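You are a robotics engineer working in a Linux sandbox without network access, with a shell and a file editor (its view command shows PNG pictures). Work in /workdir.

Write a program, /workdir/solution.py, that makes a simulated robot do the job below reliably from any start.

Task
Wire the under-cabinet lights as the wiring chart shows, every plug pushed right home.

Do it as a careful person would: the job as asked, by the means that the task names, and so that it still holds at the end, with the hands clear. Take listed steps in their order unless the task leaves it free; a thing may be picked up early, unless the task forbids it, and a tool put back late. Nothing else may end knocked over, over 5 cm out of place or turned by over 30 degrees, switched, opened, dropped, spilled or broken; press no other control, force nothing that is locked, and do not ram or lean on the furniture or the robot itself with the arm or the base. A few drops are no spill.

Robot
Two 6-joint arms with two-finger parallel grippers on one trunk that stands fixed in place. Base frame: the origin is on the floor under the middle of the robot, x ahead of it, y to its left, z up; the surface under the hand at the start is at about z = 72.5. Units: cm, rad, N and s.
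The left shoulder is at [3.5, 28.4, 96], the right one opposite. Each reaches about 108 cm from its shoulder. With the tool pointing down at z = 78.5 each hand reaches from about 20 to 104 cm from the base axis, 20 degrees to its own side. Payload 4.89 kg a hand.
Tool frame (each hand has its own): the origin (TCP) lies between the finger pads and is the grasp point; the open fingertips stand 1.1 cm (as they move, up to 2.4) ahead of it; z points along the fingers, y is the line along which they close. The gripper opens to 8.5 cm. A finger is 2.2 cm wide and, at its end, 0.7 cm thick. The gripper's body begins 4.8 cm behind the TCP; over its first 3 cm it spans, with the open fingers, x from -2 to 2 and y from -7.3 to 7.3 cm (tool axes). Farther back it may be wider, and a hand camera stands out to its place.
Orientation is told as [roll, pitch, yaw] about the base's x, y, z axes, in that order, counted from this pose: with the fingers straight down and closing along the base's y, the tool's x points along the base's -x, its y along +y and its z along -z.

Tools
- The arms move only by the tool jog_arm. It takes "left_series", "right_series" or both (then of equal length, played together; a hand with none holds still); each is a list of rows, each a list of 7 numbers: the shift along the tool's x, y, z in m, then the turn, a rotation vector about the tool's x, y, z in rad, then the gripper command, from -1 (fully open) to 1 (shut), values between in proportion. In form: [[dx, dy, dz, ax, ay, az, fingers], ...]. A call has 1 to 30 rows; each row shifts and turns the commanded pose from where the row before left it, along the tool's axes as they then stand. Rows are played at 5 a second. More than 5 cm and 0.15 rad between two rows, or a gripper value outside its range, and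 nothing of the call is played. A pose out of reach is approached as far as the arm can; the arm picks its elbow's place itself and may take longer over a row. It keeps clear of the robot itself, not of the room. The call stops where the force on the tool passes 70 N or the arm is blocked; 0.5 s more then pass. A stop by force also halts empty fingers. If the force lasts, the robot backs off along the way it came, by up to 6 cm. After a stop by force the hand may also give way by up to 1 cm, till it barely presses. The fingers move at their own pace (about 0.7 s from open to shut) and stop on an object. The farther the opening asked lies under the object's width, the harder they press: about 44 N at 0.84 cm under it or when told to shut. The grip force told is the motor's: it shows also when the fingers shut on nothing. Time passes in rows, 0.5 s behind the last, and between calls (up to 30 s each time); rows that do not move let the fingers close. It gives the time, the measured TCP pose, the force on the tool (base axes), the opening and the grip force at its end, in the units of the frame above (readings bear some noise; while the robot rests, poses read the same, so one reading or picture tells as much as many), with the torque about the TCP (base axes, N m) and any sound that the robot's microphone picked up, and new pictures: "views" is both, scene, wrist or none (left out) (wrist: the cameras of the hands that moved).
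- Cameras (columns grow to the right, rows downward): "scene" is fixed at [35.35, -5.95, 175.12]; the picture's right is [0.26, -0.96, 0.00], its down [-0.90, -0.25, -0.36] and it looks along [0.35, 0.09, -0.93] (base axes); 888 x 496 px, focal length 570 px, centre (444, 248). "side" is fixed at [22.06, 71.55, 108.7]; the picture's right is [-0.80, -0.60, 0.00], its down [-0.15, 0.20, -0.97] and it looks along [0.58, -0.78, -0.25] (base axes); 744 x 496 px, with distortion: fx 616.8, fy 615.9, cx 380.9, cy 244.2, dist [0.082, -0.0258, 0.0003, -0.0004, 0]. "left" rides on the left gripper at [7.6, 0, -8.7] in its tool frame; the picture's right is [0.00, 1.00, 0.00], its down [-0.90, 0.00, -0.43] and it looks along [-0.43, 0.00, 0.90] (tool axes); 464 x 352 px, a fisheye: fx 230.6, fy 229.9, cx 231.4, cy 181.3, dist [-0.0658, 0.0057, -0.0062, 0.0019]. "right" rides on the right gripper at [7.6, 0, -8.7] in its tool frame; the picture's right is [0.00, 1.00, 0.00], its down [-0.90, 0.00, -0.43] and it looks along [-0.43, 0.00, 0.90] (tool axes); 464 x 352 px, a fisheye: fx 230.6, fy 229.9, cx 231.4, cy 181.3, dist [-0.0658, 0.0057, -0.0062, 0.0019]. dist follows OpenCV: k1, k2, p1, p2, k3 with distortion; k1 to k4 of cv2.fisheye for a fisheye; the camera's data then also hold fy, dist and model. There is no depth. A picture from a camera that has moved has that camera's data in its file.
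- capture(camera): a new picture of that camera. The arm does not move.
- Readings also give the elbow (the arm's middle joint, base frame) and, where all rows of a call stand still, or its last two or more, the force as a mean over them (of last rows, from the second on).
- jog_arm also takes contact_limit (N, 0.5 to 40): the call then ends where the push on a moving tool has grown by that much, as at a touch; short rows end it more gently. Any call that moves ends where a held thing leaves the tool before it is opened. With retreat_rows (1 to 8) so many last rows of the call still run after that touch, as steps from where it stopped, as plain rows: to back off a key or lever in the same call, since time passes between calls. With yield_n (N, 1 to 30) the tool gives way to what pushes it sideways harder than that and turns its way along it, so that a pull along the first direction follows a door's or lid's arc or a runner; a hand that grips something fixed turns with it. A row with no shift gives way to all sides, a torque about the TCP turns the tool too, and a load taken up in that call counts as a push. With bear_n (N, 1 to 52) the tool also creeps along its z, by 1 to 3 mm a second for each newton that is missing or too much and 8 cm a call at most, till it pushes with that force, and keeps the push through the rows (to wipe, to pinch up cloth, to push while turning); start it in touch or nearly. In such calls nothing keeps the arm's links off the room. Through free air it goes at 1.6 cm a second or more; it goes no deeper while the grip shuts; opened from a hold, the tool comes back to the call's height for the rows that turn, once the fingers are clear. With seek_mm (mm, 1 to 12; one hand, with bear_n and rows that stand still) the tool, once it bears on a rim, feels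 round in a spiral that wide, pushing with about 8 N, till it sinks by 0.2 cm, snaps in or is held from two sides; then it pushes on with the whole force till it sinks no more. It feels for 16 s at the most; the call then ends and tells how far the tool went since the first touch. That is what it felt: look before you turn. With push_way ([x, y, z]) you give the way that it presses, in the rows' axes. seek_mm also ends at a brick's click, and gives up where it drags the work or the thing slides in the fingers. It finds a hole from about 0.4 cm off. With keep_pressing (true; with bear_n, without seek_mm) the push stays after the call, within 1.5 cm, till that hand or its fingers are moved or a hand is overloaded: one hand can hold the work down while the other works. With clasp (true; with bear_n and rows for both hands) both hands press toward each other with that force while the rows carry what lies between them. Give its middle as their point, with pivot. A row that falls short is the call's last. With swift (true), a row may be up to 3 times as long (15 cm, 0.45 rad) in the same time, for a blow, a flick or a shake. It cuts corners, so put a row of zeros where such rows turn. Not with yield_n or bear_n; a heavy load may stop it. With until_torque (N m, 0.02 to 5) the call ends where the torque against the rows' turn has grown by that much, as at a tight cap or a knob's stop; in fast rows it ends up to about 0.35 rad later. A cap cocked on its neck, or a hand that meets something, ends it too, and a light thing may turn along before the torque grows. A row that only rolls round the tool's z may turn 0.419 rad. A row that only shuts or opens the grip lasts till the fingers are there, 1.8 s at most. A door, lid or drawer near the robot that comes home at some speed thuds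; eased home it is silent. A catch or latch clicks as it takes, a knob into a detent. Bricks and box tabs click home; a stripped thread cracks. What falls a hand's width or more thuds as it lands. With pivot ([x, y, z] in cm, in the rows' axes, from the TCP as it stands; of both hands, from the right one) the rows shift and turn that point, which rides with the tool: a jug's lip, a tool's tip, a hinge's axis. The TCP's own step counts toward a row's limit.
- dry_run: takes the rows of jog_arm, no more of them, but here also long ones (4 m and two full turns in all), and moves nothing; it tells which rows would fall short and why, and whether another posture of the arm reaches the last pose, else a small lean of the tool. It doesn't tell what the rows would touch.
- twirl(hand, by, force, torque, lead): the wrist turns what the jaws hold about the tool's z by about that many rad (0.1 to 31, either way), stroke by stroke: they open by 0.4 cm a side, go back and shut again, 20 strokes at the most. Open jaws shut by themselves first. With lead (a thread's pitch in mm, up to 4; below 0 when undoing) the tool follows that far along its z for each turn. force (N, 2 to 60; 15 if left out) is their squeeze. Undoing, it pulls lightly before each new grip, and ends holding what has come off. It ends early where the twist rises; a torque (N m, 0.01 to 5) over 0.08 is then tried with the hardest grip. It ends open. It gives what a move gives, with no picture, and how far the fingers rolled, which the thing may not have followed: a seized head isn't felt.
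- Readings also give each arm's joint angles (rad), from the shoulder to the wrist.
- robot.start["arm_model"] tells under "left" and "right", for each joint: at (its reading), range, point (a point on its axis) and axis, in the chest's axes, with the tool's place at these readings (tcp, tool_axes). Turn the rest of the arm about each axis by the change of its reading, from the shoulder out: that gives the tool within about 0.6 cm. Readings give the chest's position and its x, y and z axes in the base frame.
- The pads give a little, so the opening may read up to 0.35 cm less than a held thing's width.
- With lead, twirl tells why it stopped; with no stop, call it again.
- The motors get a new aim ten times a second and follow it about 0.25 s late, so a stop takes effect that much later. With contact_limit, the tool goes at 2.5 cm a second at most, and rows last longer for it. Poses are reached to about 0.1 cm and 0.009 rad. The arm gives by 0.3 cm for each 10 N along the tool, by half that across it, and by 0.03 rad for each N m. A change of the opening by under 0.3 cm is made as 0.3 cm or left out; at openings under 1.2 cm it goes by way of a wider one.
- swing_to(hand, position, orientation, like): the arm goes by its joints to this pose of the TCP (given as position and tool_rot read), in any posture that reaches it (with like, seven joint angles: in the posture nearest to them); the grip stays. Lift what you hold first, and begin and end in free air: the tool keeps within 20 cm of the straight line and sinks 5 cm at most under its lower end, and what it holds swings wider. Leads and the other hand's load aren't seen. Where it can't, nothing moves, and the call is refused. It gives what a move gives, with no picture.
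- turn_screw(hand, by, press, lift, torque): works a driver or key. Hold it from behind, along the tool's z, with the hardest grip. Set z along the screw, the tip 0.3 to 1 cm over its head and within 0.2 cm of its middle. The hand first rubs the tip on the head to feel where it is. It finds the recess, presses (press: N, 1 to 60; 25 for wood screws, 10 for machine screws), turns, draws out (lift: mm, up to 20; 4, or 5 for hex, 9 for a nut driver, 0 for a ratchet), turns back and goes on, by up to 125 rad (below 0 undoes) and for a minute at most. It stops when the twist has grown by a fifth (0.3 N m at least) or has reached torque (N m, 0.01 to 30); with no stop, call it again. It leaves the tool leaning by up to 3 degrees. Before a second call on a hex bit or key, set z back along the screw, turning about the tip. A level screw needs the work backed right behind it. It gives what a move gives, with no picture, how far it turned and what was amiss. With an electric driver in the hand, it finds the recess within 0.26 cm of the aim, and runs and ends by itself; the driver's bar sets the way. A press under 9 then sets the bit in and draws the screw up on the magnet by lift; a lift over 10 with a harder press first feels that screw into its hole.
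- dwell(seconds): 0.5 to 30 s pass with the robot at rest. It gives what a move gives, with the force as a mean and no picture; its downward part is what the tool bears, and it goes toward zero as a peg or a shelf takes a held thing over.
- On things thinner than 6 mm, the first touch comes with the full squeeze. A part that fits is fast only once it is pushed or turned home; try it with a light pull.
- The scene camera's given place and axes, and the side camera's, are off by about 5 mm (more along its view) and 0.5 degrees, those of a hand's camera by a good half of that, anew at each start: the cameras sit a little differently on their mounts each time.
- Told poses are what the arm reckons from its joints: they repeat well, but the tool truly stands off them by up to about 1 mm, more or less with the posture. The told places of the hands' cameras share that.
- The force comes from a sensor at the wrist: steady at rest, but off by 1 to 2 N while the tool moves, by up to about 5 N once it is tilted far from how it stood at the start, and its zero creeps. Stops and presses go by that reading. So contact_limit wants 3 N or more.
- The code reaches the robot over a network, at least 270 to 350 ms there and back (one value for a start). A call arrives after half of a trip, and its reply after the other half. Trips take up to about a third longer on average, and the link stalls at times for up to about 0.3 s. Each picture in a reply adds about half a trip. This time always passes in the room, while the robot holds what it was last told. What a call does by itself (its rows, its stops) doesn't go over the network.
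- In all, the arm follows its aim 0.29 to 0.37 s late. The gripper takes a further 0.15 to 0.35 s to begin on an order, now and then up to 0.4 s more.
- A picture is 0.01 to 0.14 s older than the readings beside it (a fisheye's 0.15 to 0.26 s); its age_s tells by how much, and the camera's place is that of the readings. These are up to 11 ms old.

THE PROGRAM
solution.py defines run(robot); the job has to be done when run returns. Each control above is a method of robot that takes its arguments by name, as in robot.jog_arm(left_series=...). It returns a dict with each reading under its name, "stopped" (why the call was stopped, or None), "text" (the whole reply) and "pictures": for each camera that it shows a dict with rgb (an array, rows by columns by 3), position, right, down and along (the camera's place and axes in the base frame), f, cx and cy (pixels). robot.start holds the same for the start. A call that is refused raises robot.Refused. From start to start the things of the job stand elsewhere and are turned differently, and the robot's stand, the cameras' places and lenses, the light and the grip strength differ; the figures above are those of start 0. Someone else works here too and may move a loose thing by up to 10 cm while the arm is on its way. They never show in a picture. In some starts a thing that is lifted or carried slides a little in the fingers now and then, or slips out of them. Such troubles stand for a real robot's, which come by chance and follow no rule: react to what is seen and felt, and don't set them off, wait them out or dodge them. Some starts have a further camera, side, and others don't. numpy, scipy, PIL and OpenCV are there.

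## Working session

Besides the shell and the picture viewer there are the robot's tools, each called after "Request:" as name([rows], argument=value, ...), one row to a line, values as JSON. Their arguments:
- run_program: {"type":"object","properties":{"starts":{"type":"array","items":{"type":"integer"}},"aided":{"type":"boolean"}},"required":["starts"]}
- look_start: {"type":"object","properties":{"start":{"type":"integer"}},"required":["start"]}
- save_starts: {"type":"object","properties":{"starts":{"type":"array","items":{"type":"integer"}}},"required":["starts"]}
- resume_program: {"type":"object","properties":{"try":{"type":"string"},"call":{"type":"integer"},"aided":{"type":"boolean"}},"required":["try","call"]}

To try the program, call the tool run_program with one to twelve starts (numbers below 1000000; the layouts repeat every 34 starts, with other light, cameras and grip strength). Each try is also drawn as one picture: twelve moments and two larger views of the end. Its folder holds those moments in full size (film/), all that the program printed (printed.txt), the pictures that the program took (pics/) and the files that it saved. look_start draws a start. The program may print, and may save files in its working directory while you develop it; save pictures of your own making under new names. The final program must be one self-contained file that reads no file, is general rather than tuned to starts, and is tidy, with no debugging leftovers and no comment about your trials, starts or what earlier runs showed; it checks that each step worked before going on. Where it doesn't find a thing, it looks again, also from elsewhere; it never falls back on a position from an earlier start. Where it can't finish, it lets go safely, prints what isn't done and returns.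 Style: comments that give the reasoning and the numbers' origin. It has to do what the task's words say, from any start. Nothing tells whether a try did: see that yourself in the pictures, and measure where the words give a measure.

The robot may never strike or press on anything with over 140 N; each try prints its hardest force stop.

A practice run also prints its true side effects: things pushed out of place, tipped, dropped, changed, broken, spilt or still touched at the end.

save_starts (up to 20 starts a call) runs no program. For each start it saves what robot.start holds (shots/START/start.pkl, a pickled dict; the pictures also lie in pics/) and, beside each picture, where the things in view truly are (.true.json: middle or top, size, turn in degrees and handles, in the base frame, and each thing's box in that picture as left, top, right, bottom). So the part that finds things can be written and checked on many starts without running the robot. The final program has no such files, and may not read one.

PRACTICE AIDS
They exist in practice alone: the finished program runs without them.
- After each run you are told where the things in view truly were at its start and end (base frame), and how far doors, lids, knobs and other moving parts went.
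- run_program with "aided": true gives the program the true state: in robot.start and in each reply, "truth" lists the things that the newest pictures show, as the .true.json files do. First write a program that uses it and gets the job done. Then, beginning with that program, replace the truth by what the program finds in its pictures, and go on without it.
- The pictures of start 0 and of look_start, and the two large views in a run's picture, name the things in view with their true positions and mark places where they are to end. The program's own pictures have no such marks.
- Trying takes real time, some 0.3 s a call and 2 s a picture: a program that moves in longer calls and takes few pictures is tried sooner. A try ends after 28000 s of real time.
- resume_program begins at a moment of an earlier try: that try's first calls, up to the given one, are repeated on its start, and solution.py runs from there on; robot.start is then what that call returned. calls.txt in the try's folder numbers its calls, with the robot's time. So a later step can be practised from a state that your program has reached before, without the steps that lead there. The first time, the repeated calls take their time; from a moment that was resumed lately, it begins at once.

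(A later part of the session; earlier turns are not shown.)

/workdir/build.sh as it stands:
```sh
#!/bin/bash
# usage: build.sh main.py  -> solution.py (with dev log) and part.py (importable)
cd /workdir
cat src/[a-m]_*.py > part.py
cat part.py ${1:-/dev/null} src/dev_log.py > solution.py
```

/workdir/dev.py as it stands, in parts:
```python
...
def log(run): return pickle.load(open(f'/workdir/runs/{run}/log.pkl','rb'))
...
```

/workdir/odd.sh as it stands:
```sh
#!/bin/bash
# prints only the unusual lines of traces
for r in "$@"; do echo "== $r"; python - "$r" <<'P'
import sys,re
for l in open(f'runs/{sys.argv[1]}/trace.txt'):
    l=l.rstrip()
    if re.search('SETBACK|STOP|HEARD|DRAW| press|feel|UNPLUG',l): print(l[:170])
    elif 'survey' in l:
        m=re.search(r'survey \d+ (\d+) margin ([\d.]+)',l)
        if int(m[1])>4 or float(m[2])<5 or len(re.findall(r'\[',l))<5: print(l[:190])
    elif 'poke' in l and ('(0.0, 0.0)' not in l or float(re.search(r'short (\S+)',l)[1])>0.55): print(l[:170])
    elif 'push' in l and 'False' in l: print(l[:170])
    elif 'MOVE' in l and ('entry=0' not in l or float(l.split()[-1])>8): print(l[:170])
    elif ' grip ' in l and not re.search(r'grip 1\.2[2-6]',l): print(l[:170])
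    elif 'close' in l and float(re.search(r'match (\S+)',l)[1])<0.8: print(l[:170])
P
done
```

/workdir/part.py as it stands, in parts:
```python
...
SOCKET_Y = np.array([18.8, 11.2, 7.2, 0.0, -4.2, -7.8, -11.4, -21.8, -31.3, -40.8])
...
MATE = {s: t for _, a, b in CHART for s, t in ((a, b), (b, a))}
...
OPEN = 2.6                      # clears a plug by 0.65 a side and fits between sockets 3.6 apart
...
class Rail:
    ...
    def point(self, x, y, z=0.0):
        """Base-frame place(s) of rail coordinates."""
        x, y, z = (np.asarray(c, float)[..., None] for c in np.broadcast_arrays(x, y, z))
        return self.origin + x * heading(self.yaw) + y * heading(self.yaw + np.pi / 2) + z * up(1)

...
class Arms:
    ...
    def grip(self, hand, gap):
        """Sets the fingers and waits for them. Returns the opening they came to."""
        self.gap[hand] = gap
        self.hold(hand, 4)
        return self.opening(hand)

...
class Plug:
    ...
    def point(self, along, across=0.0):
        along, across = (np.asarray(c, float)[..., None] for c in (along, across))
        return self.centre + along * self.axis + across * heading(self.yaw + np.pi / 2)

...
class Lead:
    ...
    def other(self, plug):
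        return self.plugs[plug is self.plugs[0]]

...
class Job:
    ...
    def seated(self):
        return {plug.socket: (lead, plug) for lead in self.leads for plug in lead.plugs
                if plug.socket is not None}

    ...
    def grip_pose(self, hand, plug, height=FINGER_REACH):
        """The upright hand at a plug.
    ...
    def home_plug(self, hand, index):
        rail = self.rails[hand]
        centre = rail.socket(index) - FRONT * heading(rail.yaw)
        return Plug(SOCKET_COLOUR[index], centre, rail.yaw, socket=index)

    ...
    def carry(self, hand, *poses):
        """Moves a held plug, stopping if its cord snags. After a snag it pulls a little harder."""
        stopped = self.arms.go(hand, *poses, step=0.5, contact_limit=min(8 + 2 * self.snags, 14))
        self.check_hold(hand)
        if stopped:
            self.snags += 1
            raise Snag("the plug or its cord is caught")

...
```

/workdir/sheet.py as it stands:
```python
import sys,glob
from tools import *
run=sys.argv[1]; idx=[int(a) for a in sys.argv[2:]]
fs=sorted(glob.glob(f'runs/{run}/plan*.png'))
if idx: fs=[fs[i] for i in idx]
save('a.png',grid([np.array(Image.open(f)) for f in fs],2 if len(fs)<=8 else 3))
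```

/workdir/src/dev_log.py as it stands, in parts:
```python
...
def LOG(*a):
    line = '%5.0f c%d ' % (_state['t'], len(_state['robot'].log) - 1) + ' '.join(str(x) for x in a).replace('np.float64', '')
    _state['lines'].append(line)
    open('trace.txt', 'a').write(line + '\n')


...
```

```bash
cd /workdir; cat > src/x_faults.py <<'E'


# ---- development only: injected faults ----
_ins, _look, _next = Job.insert, Job.look_closely, Job.next_move
_cnt = {'ins': 0, 'look': 0, 'wrong': 0}


def _insert(self, hand, index, h):
    _cnt['ins'] += 1; n = _cnt['ins']; arms = self.arms
    if n in (2, 9, 14, 17):
        home = self.grip_pose(hand, self.home_plug(hand, index), self.HOVER); home[0] -= 2.0
        f = {2: 0.5, 9: 1.0, 14: 0.9, 17: 0.7}[n]
        self.carry(hand, arms.aim[hand] * (1 - f) + home * f)
        LOG('FAULT drop'); arms.grip(hand, OPEN); arms.grip(hand, 0.0)
    if n == 4:
        LOG('FAULT high'); h += 1.1
    if n == 12:
        LOG('FAULT low'); h -= 0.45
    return _ins(self, hand, index, h)


def _look_closely(self, hand, plug):
    _cnt['look'] += 1; n = _cnt['look']
    p = _look(self, hand, plug)
    if n in (6, 8, 11):
        d = {6: 1.2, 8: 0.65, 11: -0.7}[n]
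        LOG('FAULT along', d); p.centre = p.point(d)
    return p


def _next_move(self):
    m = _next(self)
    if m and not _cnt['wrong'] and m.plug.colour == 'white' and m.lead.other(m.plug).socket is not None:
        free = [s for s in ((4, 5, 6) if m.socket < 7 else (7, 8, 9)) if s != m.socket and s not in self.seated() and abs(SOCKET_Y[s] - SOCKET_Y[MATE[m.socket]]) < 29]
        if free:
            _cnt['wrong'] = 1; m.socket = free[0]; LOG('FAULT wrong socket', m.socket)
    return m


Job.insert, Job.look_closely, Job.next_move = _insert, _look_closely, _next_move
E
sed -i "s/SETBACK|STOP|HEARD/FAULT|LAY|SETBACK|STOP|HEARD/" odd.sh; ./build.sh src/x_faults.py
```

```text
(no output)
```

Request:
run_program(starts=[69,73], aided=true)

```text
start 69: the program ran to its end; ended at 1080 s after 482 calls; force stops 0; side effects: none; picture: runs/016_start69/film.png
truly, at the start (base frame, cm): black lead middle [70.2, 32.1, 72.8]; black plug middle [79.1, 34.9, 73.1], turned -91.0 degrees; black plug middle [79.0, 28.9, 73.1], turned -91.0 degrees; red lead middle [66.8, 17.4, 72.7]; red plug middle [75.8, 21.0, 73.1], turned -87.0 degrees; red plug middle [76.1, 15.0, 73.1], turned -87.0 degrees; white lead middle [64.9, 8.3, 72.7]; white plug middle [76.5, 10.7, 73.1], turned -103.0 degrees; white plug middle [74.2, 1.0, 73.1], turned -103.0 degrees; white lead middle [56.9, -2.5, 72.7]; white plug middle [67.2, 3.6, 73.2], turned -83.0 degrees; white plug middle [68.0, -6.6, 73.1], turned -87.0 degrees; white lead middle [63.2, -12.7, 72.7]; white plug middle [74.9, -10.7, 73.1], turned -105.0 degrees; white plug middle [72.3, -20.4, 73.1], turned -105.0 degrees
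truly, at the end (base frame, cm): black lead middle [73.1, 25.3, 74.2]; black plug middle [81.7, 29.1, 75.7], turned -90.0 degrees; black plug middle [81.7, 21.5, 75.7], turned -90.0 degrees; red lead middle [72.7, 13.9, 74.1]; red plug middle [81.7, 17.5, 75.7], turned -90.0 degrees; red plug middle [81.6, 10.3, 75.7], turned -90.0 degrees; white lead middle [71.6, -3.1, 73.9]; white plug middle [81.7, 6.1, 75.7], turned -90.0 degrees; white plug middle [81.7, -11.5, 75.7], turned -90.0 degrees; white lead middle [72.4, -9.2, 74.1]; white plug middle [81.7, 2.4, 75.6], turned -89.0 degrees; white plug middle [81.7, -21.0, 75.7], turned -91.0 degrees; white lead middle [74.3, -15.8, 74.0]; white plug middle [81.7, -1.1, 75.7], turned -90.0 degrees; white plug middle [81.6, -30.5, 75.7], turned -90.0 degrees; wiring chart middle [112.1, 11.5, 85.8], turned -89.0 degrees
Trying again: the plug slipped out.
Trying again: there is no plug in DRIVER OUT.
Trying again: there is no plug in DRIVER OUT.
Trying again: the plug slipped out.
Trying again: the plug slipped out.
All five leads are plugged in as the chart shows.
real 1122 s, cpu 157 s, surveys 21

start 73: the program ran to its end; ended at 1393 s after 593 calls; force stops 2, the hardest at 96 N; side effects: none; picture: runs/016_start73/film.png
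truly, at the start (base frame, cm): black lead middle [60.5, 6.2, 72.7]; black plug middle [68.5, 11.0, 73.1], turned -78.0 degrees; black plug middle [69.8, 5.2, 73.1], turned -78.0 degrees; red lead middle [71.5, 11.5, 73.0]; red plug middle [80.7, 9.1, 73.1], turned -124.0 degrees; red plug middle [77.4, 4.1, 73.1], turned -124.0 degrees; white lead middle [70.5, -10.3, 72.7]; white plug middle [78.6, -1.7, 73.1], turned -68.0 degrees; white plug middle [82.3, -10.9, 73.1], turned -68.0 degrees; white lead middle [71.8, -21.6, 72.9]; white plug middle [83.7, -20.1, 73.1], turned -110.0 degrees; white plug middle [80.2, -29.4, 73.1], turned -110.0 degrees; white lead middle [60.7, -32.9, 72.7]; white plug middle [69.4, -24.9, 73.1], turned -72.0 degrees; white plug middle [72.4, -34.3, 73.1], turned -72.0 degrees
truly, at the end (base frame, cm): black lead middle [78.0, 10.1, 74.1]; black plug middle [86.7, 14.1, 75.7], turned -90.0 degrees; black plug middle [86.7, 6.5, 75.6], turned -89.0 degrees; red lead middle [77.8, -1.4, 74.2]; red plug middle [86.6, 2.5, 75.7], turned -90.0 degrees; red plug middle [86.7, -4.7, 75.7], turned -90.0 degrees; white lead middle [77.1, -19.1, 74.7]; white plug middle [86.6, -8.9, 75.7], turned -89.0 degrees; white plug middle [86.7, -26.5, 75.7], turned -90.0 degrees; white lead middle [77.3, -24.3, 74.5]; white plug middle [86.7, -12.5, 75.7], turned -90.0 degrees; white plug middle [86.7, -36.0, 75.7], turned -90.0 degrees; white lead middle [79.3, -30.8, 73.9]; white plug middle [86.7, -16.1, 75.7], turned -90.0 degrees; white plug middle [86.7, -45.5, 75.7], turned -91.0 degrees; wiring chart middle [114.4, -25.2, 85.8], turned -88.0 degrees
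Trying again: the plug slipped out.
Trying again: the plug slipped out.
Trying again: a move through free air was stopped: stopped in row 4 (right hand): the force on the tool passed its limit at 86 N (the readings are from after the stop); the commanded pose is now the measured one.
Trying again: a move through free air was stopped: stopped in row 3 (right hand): the force on the tool passed its limit at 96 N (the readings are from after the stop); the commanded pose is now the measured one.
Trying again: the plug slipped out.
All five leads are plugged in as the chart shows.
real 1519 s, cpu 267 s, surveys 33
```

```bash
cd /workdir; ./odd.sh 016_start69 016_start73 | cut -c1-165
```

```text
== 016_start69
   79 c46 FAULT wrong socket 7
  112 c56 FAULT drop
  121 c59 SETBACK the plug slipped out
  219 c105 FAULT high
  230 c109 poke (0.0, 0.0) short 0.91 off [-0.01 -0.02  0.01  0.01 -0.  ] [-1.6 -0.1  0.1] False err(0.88 -0.11 -1.16 a-0 tilt 90)
  237 c113 poke (0.0, 0.3) short 0.91 off [-0.02  0.25  0.   -0.   -0.  ] [-1.4 -0.2 -0.4] False err(0.88 -0.01 -1.36 a-0 tilt 90)
  244 c117 poke (0.0, -0.3) short 0.88 off [ 0.01 -0.35  0.    0.01 -0.  ] [-0.7  0.4  0.2] False err(0.88 -0.11 -0.86 a-0 tilt 89)
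  251 c121 poke (0.22, 0.0) short 0.89 off [ 0.25  0.   -0.    0.01 -0.  ] [-1.1  0.3  0. ] False err(0.88 -0.31 -1.16 a-0 tilt 90)
  259 c125 poke (-0.22, 0.0) short 0.88 off [-0.24 -0.01 -0.    0.    0.  ] [-0.9  0.5 -0.8] False err(0.88 0.19 -1.16 a-0 tilt 90)
  266 c129 poke (0.0, -0.55) short 0.90 off [-0.01 -0.56  0.01  0.01  0.  ] [-1.3  0.  -0.4] False err(0.88 -0.01 -0.66 a-0 tilt 90)
  269 c131 LAY [76.  28.3 73.1]
  354 c170 FAULT along 1.2
  383 c181 push short -0.54 [-16.1   2.7   2.7] False err(0.69 -0.11 -0.06 a-0 tilt 89)
  389 c184 feel [-8.5  6.6 -1.3]
  418 c198 SETBACK there is no plug in DRIVER OUT
  450 c215 SETBACK there is no plug in DRIVER OUT
  466 c228 UNPLUG 0
  487 c233 LAY [76.  28.3 73.1]
  532 c253 grip 1.19 [76.39 29.2  74.98 -0.    0.    0.53] [ 0.3 -0.3 -0.3] 26.5 err(-0.05 -0.03 0.05 a-1 tilt 90)
  570 c271 FAULT along 0.65
  649 c302 FAULT drop
  656 c305 SETBACK the plug slipped out
  734 c344 FAULT along -0.7
  765 c355 poke (0.0, 0.0) short 0.60 off [-0.04 -0.06  0.    0.    0.  ] [ 0.  -1.7 -1.7] True err(-0.07 0.04 0.04 a-0 tilt 91)
  803 c374 FAULT low
  818 c379 poke (0.0, 0.0) short 0.95 off [-0.07 -0.04  0.    0.01  0.  ] [ 0.  -0.2 -0.4] False err(0.84 -0.01 0.34 a-0 tilt 89)
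  826 c383 poke (0.0, 0.3) short -0.00 off [0.03 0.32 0.   0.01 0.  ] [-0.7 -0.4 -0.1] True err(-0.06 -0.11 0.04 a-0 tilt 92)
  837 c393 MOVE red [76.1 20.8 73.1] 0.47 -> 2 left Grasp(entry=-5, aside=0.0, exit=-5, cost=(3.0)) sure 34 cost 7.1
  882 c407 poke (0.0, 0.0) short 0.57 off [ 0.03 -0.02  0.    0.    0.  ] [-0.8  0.1 -0.2] False err(0.37 -0.11 -0.06 a-0 tilt 90)
  897 c418 MOVE white [77.2 10.6 73.4] 0.61 -> 4 left Grasp(entry=-5, aside=-0.35, exit=-5.5, cost=(23.35)) sure 36 cost 24.2
  897 c418 DRAW [72.8  7.5 73.1] 0.61 Grasp(entry=0, aside=0.0, exit=0, cost=(0.0)) by 5.5
  920 c425 grip 0.32 [72.52  7.32 74.96 -0.   -0.    0.61] [ 0.5 -0.5  0.1] 26.9 err(-5.44 -0.05 0.02 a-1 tilt 90)
  967 c446 FAULT drop
  975 c449 SETBACK the plug slipped out
  990 c462 MOVE white [80.6  6.6 73.4] 0.48 -> 4 left Grasp(entry=0, aside=0.0, exit=0, cost=(35.43085715342697)) sure 30 cost 36.1
  990 c462 DRAW [76.4  4.5 73. ] 0.43 Grasp(entry=0, aside=0.35, exit=0, cost=(0.35)) by 5.5
 1013 c469 grip 0.29 [76.09  4.36 74.93  0.   -0.    0.43] [ 0.4 -0.2  0.5] 26.6 err(-4.73 -0.14 -0.12 a-2 tilt 90)
== 016_start73
   81 c45 survey 1 4 margin 2.6 b6[.91 .89] r7[.97 .95] w9[.93@4-0.1 .82] w5[.86 .96] w6[.92 .95]
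   96 c52 survey 2 8 margin 1.2 b6[.91 .88] r8[.94 .95] w8[.92@4-0.1 .86] w6[.84 .96] w7[.93 .95]
  129 c63 FAULT drop
  139 c66 SETBACK the plug slipped out
  155 c78 survey 3 4 margin 2.6 b6[.93 .91] r7[.96 .96] w10[.91@4-0.1 .81] w6[.95 .96] w6[.96 .82]
  169 c85 survey 4 8 margin 2.3 b7[.93 .91] r7[.95 .95] w8[.93@4-0.1 .86] w6[.96 .96] w6[.82 .95]
  226 c109 survey 5 4 margin 2.9 b6[.92 .90] r7[.97 .91@3+0.0] w9[.91@4-0.1 .81] w6[.84 .97] w6[.96 .95]
  240 c116 survey 6 8 margin 1.7 b6[.91 .91] r7[.95 .93@3+0.0] w8[.94@4-0.0 .85] w6[.96 .96] w6[.83 .96]
  269 c126 FAULT high
  280 c130 poke (0.0, 0.0) short 0.81 off [-0.02 -0.08  0.    0.   -0.  ] [-0.3  0.4  0. ] False err(0.76 -0.03 -1.00 a-0 tilt 90)
  287 c134 poke (0.0, 0.3) short 0.81 off [ 0.03  0.25 -0.    0.   -0.  ] [0.2 0.3 0.7] False err(0.76 -0.03 -1.30 a-0 tilt 90)
  294 c138 poke (0.0, -0.3) short 0.79 off [-0.03 -0.36  0.    0.   -0.01] [-0.7  1.   0.1] False err(0.76 -0.03 -0.70 a-0 tilt 90)
  301 c142 poke (0.22, 0.0) short 0.79 off [ 0.17 -0.06  0.    0.    0.  ] [-0.6  1.2  0.2] False err(0.76 -0.23 -1.00 a-0 tilt 90)
  309 c146 poke (-0.22, 0.0) short 0.82 off [-0.19 -0.03  0.    0.    0.  ] [-1.   0.8  0.2] False err(0.76 0.17 -1.10 a-0 tilt 90)
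  316 c150 poke (0.0, -0.55) short 0.80 off [ 0.01 -0.57  0.    0.    0.01] [-0.7  0.8  1. ] False err(0.76 -0.03 -0.50 a-0 tilt 90)
  319 c152 LAY [80.9  9.3 73.2]
  341 c164 survey 7 4 margin 2.4 b6[.90 .91] r6[.97 .92@3-0.0] w9[.91@4-0.1 .82] w6[.95 .96] w6[.96 .83]
  355 c171 survey 8 8 margin 2.6 b6[.91 .91] r7[.92@3+0.0 .95] w8[.92@4-0.0 .86] w6[.96 .83] w6[.95 .96]
  407 c194 survey 9 4 margin 2.7 b6[.89 .92] r8[.93@3-0.1 .94@2-0.0] w9[.92@4+0.0 .83] w5[.85 .97] w6[.93 .96]
  422 c201 survey 10 8 margin 2.9 b6[.90 .91] r9[.94@3-0.0 .94@2-0.0] w8[.94@4+0.0 .87] w6[.96 .95] w6[.83 .96]
  437 c205 FAULT along 1.2
  470 c217 push short -0.62 [-11.4   2.4   2.8] False err(0.46 -0.03 0.00 a-0 tilt 89)
  476 c220 feel [-9.8  7.9  0.6]
  488 c229 survey 11 4 margin 2.7 b6[.88@1-0.5 .91] r10[.93@2-0.0 .92@3-0.0] w9[.92@4-0.0 .81] w6[.95 .97] w6[.96 .81]
  503 c236 survey 12 8 margin 2.6 b6[.91 .86@1-0.3] r11[.92@2+0.0 .93@3+0.0] w8[.93@4-0.0 .85] w6[.96 .96] w7[.81 .96]
  526 c242 press 0.84 [ 0.71 -0.07 -0.04  0.    0.03  0.  ] [-1.   2.   2.5] True
  538 c251 survey 13 4 margin 2.1 b5[.90 .81@1-0.2] r9[.91@2+0.0 .93@3-0.1] w9[.91@4-0.1 .83] w6[.96 .82] w6[.94 .96]
  554 c258 survey 14 8 margin 2.8 b5[.91 .78@1-0.1] r10[.94@3-0.0 .92@2-0.0] w8[.93@4-0.1 .86] w6[.96 .96] w6[.82 .95]
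  579 c267 grip 1.20 [69.64 13.44 75.    0.   -0.01  1.5 ] [ 1.2  1.  -0.6] 42.6 err(-0.08 0.01 0.05 a-0 tilt 90)
  610 c282 survey 15 4 margin 3.0 b6[.67@0-0.2 .76@1-0.2] r8[.93@3-0.1 .94@2-0.1] w9[.93@4-0.1 .81] w6[.96 .82] w6[.94 .96]
  624 c289 survey 16 8 margin 2.4 b6[.79@1-0.1 .69@0-0.1] r9[.94@3+0.0 .94@2-0.0] w8[.94@4-0.1 .85] w6[.82 .96] w6[.94 .95]
  638 c293 FAULT along 0.65
  672 c305 push short -0.52 [-18.   -2.7   4.5] False err(0.30 0.08 0.15 a0 tilt 90)
  679 c308 feel [-6.7  8.6  2. ]
  691 c317 survey 17 4 margin 2.6 b6[.67@0-0.2 .80@1-0.2] r8[.93@3-0.1 .92@2-0.0] w8[.92@4-0.1 .84] w4[.82 .95@9-0.1] w6[.96 .96]
  706 c324 survey 18 8 margin 2.0 b6[.77@1-0.1 .69@0-0.1] r9[.94@2-0.0 .93@3-0.0] w8[.94@4-0.1 .87] w5[.83 .96@9-0.1] w6[.96 .95]
  727 c330 press 0.76 [ 0.38 -0.06 -0.09 -0.    0.03  0.  ] [-1.5 -0.4  3.2] True
  739 c339 survey 19 4 margin 3.0 b6[.67@0-0.2 .83@1-0.2] r8[.94@2+0.0 .93@3+0.0] w9[.92@4-0.1 .81] w5[.81 .95@9+0.1] w6[.95 .97]
  753 c346 survey 20 8 margin 2.5 b7[.70@0-0.1 .79@1-0.0] r9[.95@2+0.0 .93@3+0.1] w8[.94@4-0.1 .85] w5[.81 .96@9+0.1] w6[.96 .95]
  753 c347 MOVE white [ 69.4 -24.5  73. ] 1.11 -> 6 right Grasp(entry=1, aside=0.0, exit=1, cost=(1.084317040495608)) sure 41 cost 2.9
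  793 c359 FAULT drop
  800 c362 SETBACK the plug slipped out
  817 c375 FAULT wrong socket 8
  879 c399 MOVE white [ 85.4 -14.6  73.3] 0.9 -> 6 right Grasp(entry=0, aside=0.0, exit=0, cost=(20.0)) sure 33 cost 20.7
  879 c399 DRAW [ 80.4 -22.1  73.3] 0.94 Grasp(entry=0, aside=0.0, exit=-1.0, cost=(0.0)) by 9.1
  904 c406 grip 0.13 [ 80.19 -22.34  74.98  -0.    -0.     0.94] [-0.1 -0.1  1.2] 42.6 err(-3.48 1.52 0.16 a70 tilt 90)
  916 c411 STOP stopped in row 4 (right hand): the force on the tool passed its limit at 86 N (the readings are from after the stop); the commanded pose is now the m
  916 c411 SETBACK a move through free air was stopped: stopped in row 4 (right hand): the force on the tool passed its limit at 86 N (the readings are from after th
  926 c418 STOP stopped in row 3 (right hand): the force on the tool passed its limit at 96 N (the readings are from after the stop); the commanded pose is now the m
  926 c418 SETBACK a move through free air was stopped: stopped in row 3 (right hand): the force on the tool passed its limit at 96 N (the readings are from after th
  928 c419 HEARD pop
  956 c434 FAULT along -0.7
 1023 c463 FAULT low
 1035 c467 poke (0.0, 0.0) short 0.68 off [0.07 0.08 0.   0.01 0.  ] [-0.8  1.3  0.6] False err(0.89 -0.02 0.45 a0 tilt 87)
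 1038 c468 push short -0.05 [-30.8  -0.7   2.2] False err(0.89 -0.02 0.75 a-1 tilt 94)
 1045 c471 feel [0.2 0.4 0.7]
 1047 c472 LAY [ 74.9 -34.7  73.2]
 1096 c493 grip 1.20 [ 73.87 -34.75  74.95   0.     0.    -0.07] [-0.1  0.4  0.7] 42.7 err(0.20 0.01 -0.05 a-0 tilt 88)
 1125 c508 MOVE white [ 83.3 -22.1  73.2] 0.27 -> 5 right Grasp(entry=0, aside=-0.35, exit=0, cost=(9.108214581840889)) sure 12 cost 11.4
 1125 c508 DRAW [ 71.  -25.5  72.6] 0.71 Grasp(entry=0, aside=0.0, exit=-2.0, cost=(0.0)) by 7.4
 1151 c515 grip 0.28 [ 70.78 -25.69  74.94   0.    -0.01   0.71] [-0.3  0.2  1. ] 42.3 err(-9.47 2.93 -0.63 a-5 tilt 87)
 1180 c532 survey 28 8 margin 1.1 b6[.79@1-0.1 .69@0-0.1] r9[.94@2+0.0 .94@3+0.0] w9[.85@4+0.0 .89@7+0.3] w7[.94@9+0.1 .78] w54[.57 .94@8+0.1]
 1180 c533 MOVE white [ 77.7 -22.   73.3] 0.66 -> 6 right Grasp(entry=2, aside=0.0, exit=2, cost=(2.6)) sure 7 cost 4.7
 1208 c541 grip 1.20 [ 77.59 -22.16  74.98   0.    -0.     0.64] [0.2 1.3 0.8] 42.7 err(0.72 0.07 -0.05 a-2 tilt 84)
 1217 c544 FAULT drop
 1224 c547 SETBACK the plug slipped out
 1295 c584 MOVE white [ 76.6 -24.6  73.2] 0.52 -> 5 right Grasp(entry=0, aside=0.0, exit=-7.0, cost=(11.5)) sure 31 cost 16.8
 1295 c584 DRAW [ 71.3 -27.6  73.1] 0.52 Grasp(entry=0, aside=0.0, exit=-1.0, cost=(0.0)) by 6.9
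 1319 c591 grip 0.24 [ 70.97 -27.76  74.98  -0.     0.     0.52] [0.1 1.  0.9] 43.0 err(-5.93 -0.07 -0.03 a-1 tilt 90)
```

```bash
cd /workdir; python - <<'E'
from dev import *
L=log('016_start73')
for i in range(400,428):
    n,k,r=L[i]
    if n=='jog_arm': print(i,r['t'],[len(v) for kk,v in k.items() if 'series' in kk],k.get('contact_limit'),r['right_position'],r['right_tool_rot'][2],r['right_force'],r['right_finger_gap'],(r.get('stopped') or '')[:40],r.get('heard'))
    else: print(i,n)
E
ls runs/016_start73/film; grep -E "survey (2[1-6])|MOVE" runs/016_start73/trace.txt | sed -n '11,24p' | cut -c1-200; python sheet.py 016_start73 21 22 23 24
```

```text
400 892.3 [13, 13] None [80.26, -22.31, 85.51] 0.939 [-0.3, 0.7, 0.7] 2.56  None
401 893.7 [2] None [80.22, -22.33, 81.08] 0.939 [0.1, 0.8, 1.0] 2.56  None
402 894.9 [1] None [80.28, -22.37, 80.57] 0.939 [-0.6, 0.8, 1.1] 2.56  None
403 898.0 [11] 4 [80.25, -22.37, 75.44] 0.939 [0.3, -0.4, 1.2] 2.56  None
404 900.5 [9] 3 [80.26, -22.4, 74.88] 0.939 [-0.6, -0.3, 1.5] 2.6 stopped in row 8 (right hand): the force None
405 901.7 [1] None [80.18, -22.34, 74.97] 0.939 [-0.5, -0.3, 0.9] 2.56  None
406 903.8 [4] None [80.19, -22.34, 74.98] 0.939 [-0.1, -0.1, 1.2] 0.13  None
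407 908.9 [19] 6 [75.06, -29.49, 75.15] 0.939 [2.2, 3.3, 1.3] 0.13 stopped in row 19 (right hand): the forc None
408 910.1 [1] None [75.06, -29.49, 75.14] 0.939 [1.7, 3.2, 1.2] 0.13  None
409 912.2 [4] None [75.2, -29.6, 75.17] 0.939 [6.2, 1.2, 1.8] 2.67  None
410 914.2 [5] None [75.76, -29.5, 84.45] 0.943 [31.5, 4.7, -24.4] 2.48  None
411 915.7 [10, 10] None [75.93, -29.72, 84.98] 0.77 [29.1, 1.3, -23.4] 2.44 stopped in row 4 (right hand): the force None
412 917.7 [1] None [75.9, -29.64, 85.01] 0.766 [29.6, 0.4, -23.4] 2.44  None
413 919.5 [4] None [75.9, -29.63, 85.02] 0.766 [28.8, 0.4, -22.8] 2.44  None
414 920.6 [1] None [75.89, -29.63, 85.03] 0.766 [28.6, 0.4, -22.5] 2.44  None
415 921.8 [1] None [75.87, -29.6, 85.07] 0.756 [29.6, -0.3, -23.0] 2.44  None
416 923.5 [4] None [75.85, -29.59, 85.07] 0.756 [29.1, -0.6, -22.4] 2.44  None
417 924.7 [1] None [75.9, -29.58, 85.39] 0.758 [31.2, -0.3, -25.7] 2.39  None
418 926.1 [8, 8] None [76.06, -29.72, 85.71] 0.634 [29.6, -0.4, -19.2] 2.44 stopped in row 3 (right hand): the force None
419 928.1 [1] None [75.25, -29.47, 86.74] 0.625 [-0.2, -0.2, 0.7] 2.16  pop
420 929.9 [4] None [75.25, -29.47, 86.74] 0.625 [-0.2, -0.1, 0.8] 2.16  None
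421 931.0 [1] None [75.25, -29.47, 86.74] 0.625 [-0.3, -0.1, 0.6] 2.16  None
422 932.8 [1] None [74.47, -29.19, 87.78] 0.616 [0.0, 0.4, 0.3] 2.56  None
423 934.5 [4] None [74.47, -29.19, 87.78] 0.616 [0.0, 0.4, 0.1] 2.56  None
424 935.7 [1] None [74.47, -29.19, 87.78] 0.616 [0.0, 0.2, 0.3] 2.56  None
425 938.2 [7, 7] None [69.36, -28.29, 96.73] -0.012 [0.3, 1.2, 0.7] 2.56  None
426 capture
427 capture
00_0s.png
01_51s.png
02_110s.png
03_155s.png
04_236s.png
05_335s.png
06_418s.png
07_587s.png
08_831s.png
09_1029s.png
10_1206s.png
11_1393s.png
  817 c375 MOVE white [ 82.2 -11.1  73.2] 0.45 -> 8 right Grasp(entry=0, aside=-0.35, exit=0, cost=(3.692470908396172)) sure 32 cost 5.9
  879 c398 survey 22 4 margin 33.0 b6[.68@0-0.2 .79@1-0.2] r8[.93@2-0.0 .93@3-0.1] w5[.94@4-0.1 .96@8+0.0] w5[.96@9+0.0 .89] w6[.86 .89]
  879 c399 MOVE white [ 85.4 -14.6  73.3] 0.9 -> 6 right Grasp(entry=0, aside=0.0, exit=0, cost=(20.0)) sure 33 cost 20.7
  942 c430 survey 23 4 margin 12.5 b6[.69@0-0.2 .79@1-0.2] r7[.91@3-0.1 .92@2-0.0] w9[.81@4-0.1 .93] w4[.95@9+0.0 .90] w8[.96 .83]
  942 c431 MOVE white [ 78.4 -30.5  73.3] -0.18 -> 7 right Grasp(entry=0, aside=0.0, exit=0, cost=(0.0)) sure 14 cost 1.4
  995 c453 survey 24 4 margin 12.0 b6[.66@0-0.2 .77@1-0.2] r8[.93@2-0.0 .91@3-0.0] w9[.93@7+0.2 .84@4-0.0] w5[.82 .95@9+0.0] w9[.80 .96]
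  995 c454 MOVE white [ 75.6 -35.6  73.4] -0.17 -> 8 right Grasp(entry=0, aside=0.0, exit=0, cost=(0.0)) sure 12 cost 3.5
 1071 c484 survey 25 4 margin 12.8 b6[.67@0-0.2 .80@1-0.2] r8[.94@3-0.1 .93@2-0.0] w9[.85@4-0.0 .92@7+0.2] w5[.82 .95@9+0.2] w12[.95 .76]
 1071 c485 MOVE white [ 74.2 -34.9  73.4] -0.08 -> 8 right Grasp(entry=0, aside=0.0, exit=0, cost=(0.0)) sure 24 cost 3.9
 1125 c507 survey 26 4 margin 12.4 b6[.80@1-0.3 .65@0-0.2] r7[.92@3-0.1 .93@2-0.1] w9[.85@4-0.0 .91@7+0.2] w4[.84 .95@9+0.0] w11[.96@8+0.0 .78]
 1125 c508 MOVE white [ 83.3 -22.1  73.2] 0.27 -> 5 right Grasp(entry=0, aside=-0.35, exit=0, cost=(9.108214581840889)) sure 12 cost 11.4
 1180 c533 MOVE white [ 77.7 -22.   73.3] 0.66 -> 6 right Grasp(entry=2, aside=0.0, exit=2, cost=(2.6)) sure 7 cost 4.7
 1242 c560 MOVE white [ 84.  -19.6  73.2] 0.72 -> 6 right Grasp(entry=0, aside=0.0, exit=0, cost=(0.0)) sure 35 cost 3.8
 1295 c584 MOVE white [ 76.6 -24.6  73.2] 0.52 -> 5 right Grasp(entry=0, aside=0.0, exit=-7.0, cost=(11.5)) sure 31 cost 16.8
```

View /workdir/tmp/a.png

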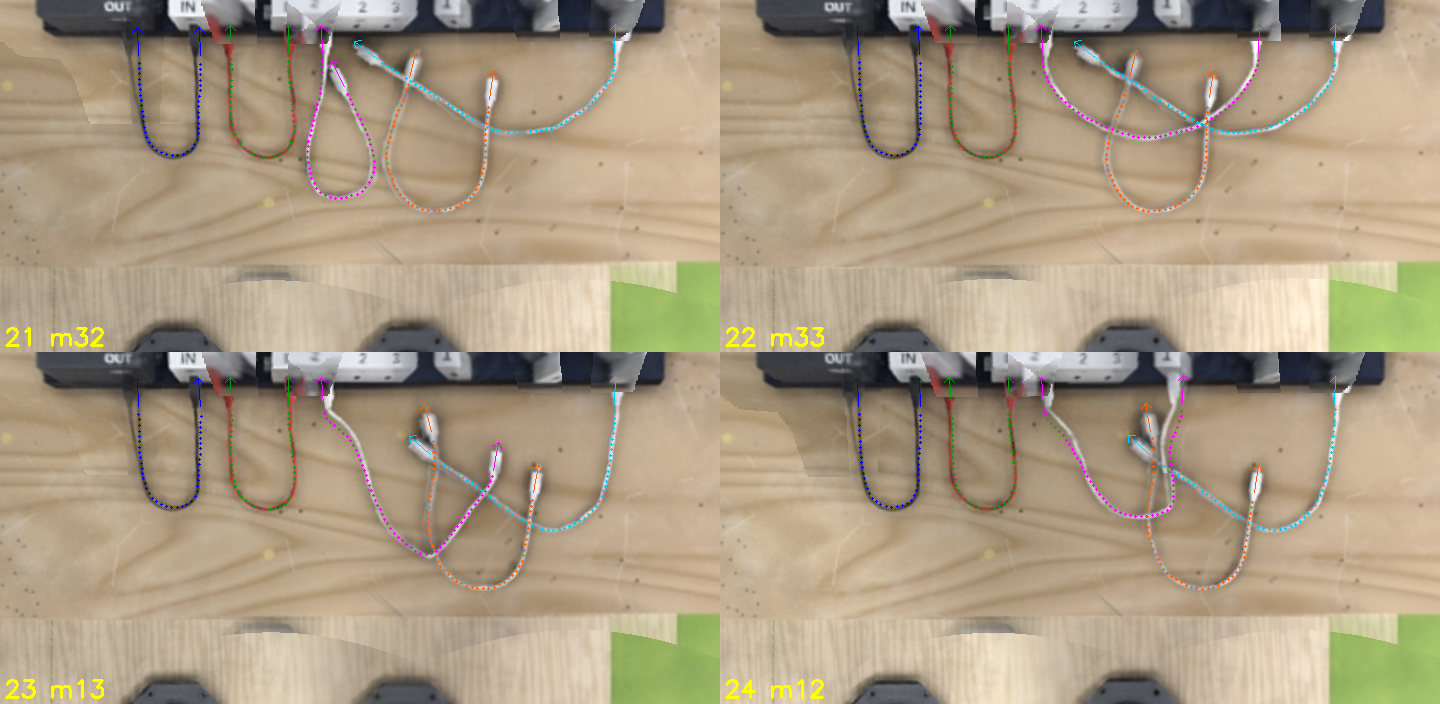

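```bash
cd /workdir && ls && cat build.sh && wc -l src/* && cat src/a_head.py src/b_arms.py
```

```text
ba.py
build.sh
dev.py
devlib.py
ev.py
m.py
mkset.py
odd.sh
part.py
pics
runs
sets
sheet.py
shots
solution.py
src
src_v1
start0
t1.py
t2.py
t3.py
t4.py
t5.py
t6.py
tmp
tools.py
tri.py
v1.py
v2.py
v3.py
#!/bin/bash
# usage: build.sh main.py  -> solution.py (with dev log) and part.py (importable)
cd /workdir
cat src/[a-m]_*.py > part.py
cat part.py ${1:-/dev/null} src/dev_log.py > solution.py
   98 src/a_head.py
  117 src/b_arms.py
  167 src/c_view.py
  299 src/d_leads.py
   81 src/dev_log.py
   81 src/e_plan.py
  525 src/f_job.py
   30 src/x_collect.py
   40 src/x_faults.py
   35 src/x_feel.py
 1473 total
"""Wire the under-cabinet lights: five leads, ten plugs, each pushed home into its socket.

The hand cameras find the rail and are calibrated on its socket holes. Then, plug by plug: look
at the bench, trace every cord to learn which plugs belong together, choose a plug that can be
gripped, and push it in until it snaps. Lengths are in cm, angles in rad, forces in N.
"""
import itertools
from dataclasses import dataclass

import cv2
import numpy as np
from scipy import ndimage
from scipy.optimize import least_squares
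from scipy.spatial.transform import Rotation

# The rail, in its own frame: the origin is on the bench under the splitter's IN socket, x points
# into the sockets, y to the left. Measured by triangulation in hand-camera pictures.
SOCKET_NAMES = ["DRIVER OUT", "DIMMER IN", "DIMMER OUT", "SPLITTER IN", "SPLITTER 1",
                "SPLITTER 2", "SPLITTER 3", "LIGHT 1", "LIGHT 2", "LIGHT 3"]
SOCKET_Y = np.array([18.8, 11.2, 7.2, 0.0, -4.2, -7.8, -11.4, -21.8, -31.3, -40.8])
SOCKET_HEIGHT = 3.25
RAIL_ENDS = (-46.6, 30.0)
RAIL_DEPTH = 10.8
BENCH_DEPTHS = (24.0, 32.0)     # the bench ends between these distances before the sockets
BENCH_Z = 72.5                  # given with the task; the calibration refines it

# The wiring chart: colour, left socket, right socket.
CHART = [("black", 0, 1), ("red", 2, 3), ("white", 4, 7), ("white", 5, 8), ("white", 6, 9)]
COLOURS = ("black", "red", "white")
MATE = {s: t for _, a, b in CHART for s, t in ((a, b), (b, a))}
SOCKET_COLOUR = {s: colour for colour, a, b in CHART for s in (a, b)}

# A plug, along its axis from its middle, measured in the same pictures: the metal barrel's tip,
# the body's front and its rear shoulder, and the end of the tapered tail.
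TIP, FRONT, SHOULDER, TAIL = 2.25, 1.3, -1.25, -2.25
PLUG_RADIUS, CORD_RADIUS = 0.65, 0.2
CORD_LENGTH = {"black": 28.0, "red": 29.3, "white": 36.1}    # tail to tail, as traced

# The hand. Nearly shut fingertips stand 2.43 ahead of the TCP (felt on the bench).
HANDS = ("left", "right")
SIDE = {"left": 1.0, "right": -1.0}
FINGER_REACH, FINGER_HALF_WIDTH, FINGER_THICKNESS = 2.43, 1.1, 0.7
GRIP_AT = -0.3                  # along the plug: the fingers stay 0.5 off the socket's front
PLUG_WIDTHS = (1.1, 1.4)        # the pads give a little: a gripped plug reads 1.24,
CORD_WIDTHS = (0.08, 0.6)       # a cord 0.2 to 0.3
OPEN = 2.6                      # clears a plug by 0.65 a side and fits between sockets 3.6 apart
TOOL_DOWN = np.diag([-1.0, 1.0, -1.0])


class GiveUp(Exception):
    """The job can't be carried on."""


def heading(yaw):
    """Level unit vector(s) of a yaw."""
    yaw = np.asarray(yaw, float)
    return np.stack([np.cos(yaw), np.sin(yaw), np.zeros_like(yaw)], -1)


def wrap(angle):
    return (angle + np.pi) % (2 * np.pi) - np.pi


def up(height):
    return np.array([0.0, 0.0, height])


def tool_axes(angles):
    return Rotation.from_euler("xyz", angles).as_matrix() @ TOOL_DOWN


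def pose(position, yaw=0.0, pitch=0.0):
    """A TCP pose as [x, y, z, roll, pitch, yaw]."""
    return np.array([*position, 0.0, pitch, yaw])


def shifted(tcp_pose, shift):
    return tcp_pose + np.r_[shift, 0.0, 0.0, 0.0]


@dataclass
class Rail:
    origin: np.ndarray
    yaw: float

    def point(self, x, y, z=0.0):
        """Base-frame place(s) of rail coordinates."""
        x, y, z = (np.asarray(c, float)[..., None] for c in np.broadcast_arrays(x, y, z))
        return self.origin + x * heading(self.yaw) + y * heading(self.yaw + np.pi / 2) + z * up(1)

    def local(self, points):
        axes = np.array([heading(self.yaw), heading(self.yaw + np.pi / 2), up(1)])
        return (np.asarray(points) - self.origin) @ axes.T

    def socket(self, index):
        return self.point(0.0, SOCKET_Y[index], SOCKET_HEIGHT)


# ------------------------------------------------------------------------------------------------
# Arms
# ------------------------------------------------------------------------------------------------

class Arms:
    """Moves the hands to absolute poses.

    jog_arm steps from the commanded pose, which differs from the measured one under load, so
    the commanded pose is kept here.
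    """

    def __init__(self, robot):
        self.robot = robot
        self.reading = dict(robot.start)
        self.aim = {hand: np.zeros(6) for hand in HANDS}
        self.aim = {hand: self.measured(hand) for hand in HANDS}
        self.gap = {hand: OPEN for hand in HANDS}
        self.sounds = []
        chest = np.array(robot.start["chest position"])
        self.pivot = {hand: chest + robot.start["arm_model"][hand]["point"][0] for hand in HANDS}

    def measured(self, hand):
        angles = self.aim[hand][3:]
        return np.r_[self.reading[hand + "_position"],
                     angles + wrap(self.reading[hand + "_tool_rot"] - angles)]

    def force(self, hand):
        return np.array(self.reading[hand + "_force"])

    def opening(self, hand):
        return self.reading[hand + "_finger_gap"]

    # The arm's build, from robot.start["arm_model"]: upper arm and forearm make 81.7, the wrist
    # stands 13.4 beside their plane and has links of 10 and, up to the TCP, 24.2.

    def bearing(self, hand, place):
        """The yaw of the arm's plane when the hand stands upright at a place."""
        x, y, _ = place - self.pivot[hand]
        return np.arctan2(y, x) + SIDE[hand] * np.arcsin(min(1.0, 13.4 / np.hypot(x, y)))

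    def spare_reach(self, hand, place):
        """By how much the arm could still stretch with the hand upright at a place."""
        wrist = place + up(24.2) - self.pivot[hand]
        return 81.7 - np.hypot(wrist @ heading(self.bearing(hand, place)) - 10.0, wrist[2])

    def _call(self, paths, **options):
        """Plays up to 30 poses for each hand."""
        paths = {hand: [self.aim[hand], *path] for hand, path in paths.items()}
        series = {}
        for hand, path in paths.items():
            fingers = 1.0 - 2.0 * self.gap[hand] / 8.5
            rows = []
            for a, b in zip(path, path[1:]):
                back = tool_axes(a[3:]).T
                turn = Rotation.from_matrix(back @ tool_axes(b[3:])).as_rotvec()
                rows.append(np.r_[back @ (b - a)[:3] / 100, turn, fingers].tolist())
            series[hand + "_series"] = rows
        reply = self.robot.jog_arm(**series, **options)
        self.reading.update(reply)
        self.sounds.append(str(reply.get("heard", "")))
        for hand, path in paths.items():
            self.aim[hand] = self._aim_after(hand, path, reply["stopped"])
        return reply["stopped"]

    def _aim_after(self, hand, path, stopped):
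        if not stopped:
            return path[-1]
        now = self.measured(hand)
        if "row's line" not in stopped:
            return now
        # A touch leaves the command on the path, as far along as the tool got.
        dense = np.concatenate([np.linspace(a, b, 50) for a, b in zip(path, path[1:])])
        return dense[np.argmin(np.linalg.norm((dense - now) * [1, 1, 1, 10, 10, 10], axis=1))]

    def move(self, goals, step=4.5, settle=0, **options):
        """Moves hands in step with each other along straight legs through their goal poses.

        step is the longest row, and settle the number of still rows at the end. Returns why the
        move was stopped, or None.
        """
        path = [np.array([self.aim[hand] for hand in goals])]
        for poses in zip(*goals.values()):
            leg = np.array(poses) - path[-1]
            rows = max(np.linalg.norm(leg[:, :3], axis=1).max() / step,
                       np.abs(leg[:, 3:]).sum(1).max() / 0.14, 1)
            path += list(np.linspace(path[-1], poses, int(np.ceil(rows)) + 1)[1:])
        path = np.array(path[1:] + [path[-1]] * settle)
        for part in np.array_split(path, np.ceil(len(path) / 30)):
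            stopped = self._call(dict(zip(goals, part.swapaxes(0, 1))), **options)
            if stopped:
                return stopped
        return None

    def go(self, hand, *poses, **options):
        return self.move({hand: poses}, **options)

    def hold(self, hand, rows=3, **options):
        return self._call({hand: [self.aim[hand]] * rows}, **options)

    def grip(self, hand, gap):
        """Sets the fingers and waits for them. Returns the opening they came to."""
        self.gap[hand] = gap
        self.hold(hand, 4)
        return self.opening(hand)

    def trimmed(self, hand, tcp_pose):
        """The command that brings the measured pose, not just the aim, to tcp_pose nearby."""
        return tcp_pose + self.aim[hand] - self.measured(hand)

    def heard(self, sound):
        """Whether the sound has been heard since self.sounds was last cleared."""
        return any(sound in text for text in self.sounds)

    def picture(self, hand):
        return self.robot.capture(camera=hand)["pictures"][hand]
```

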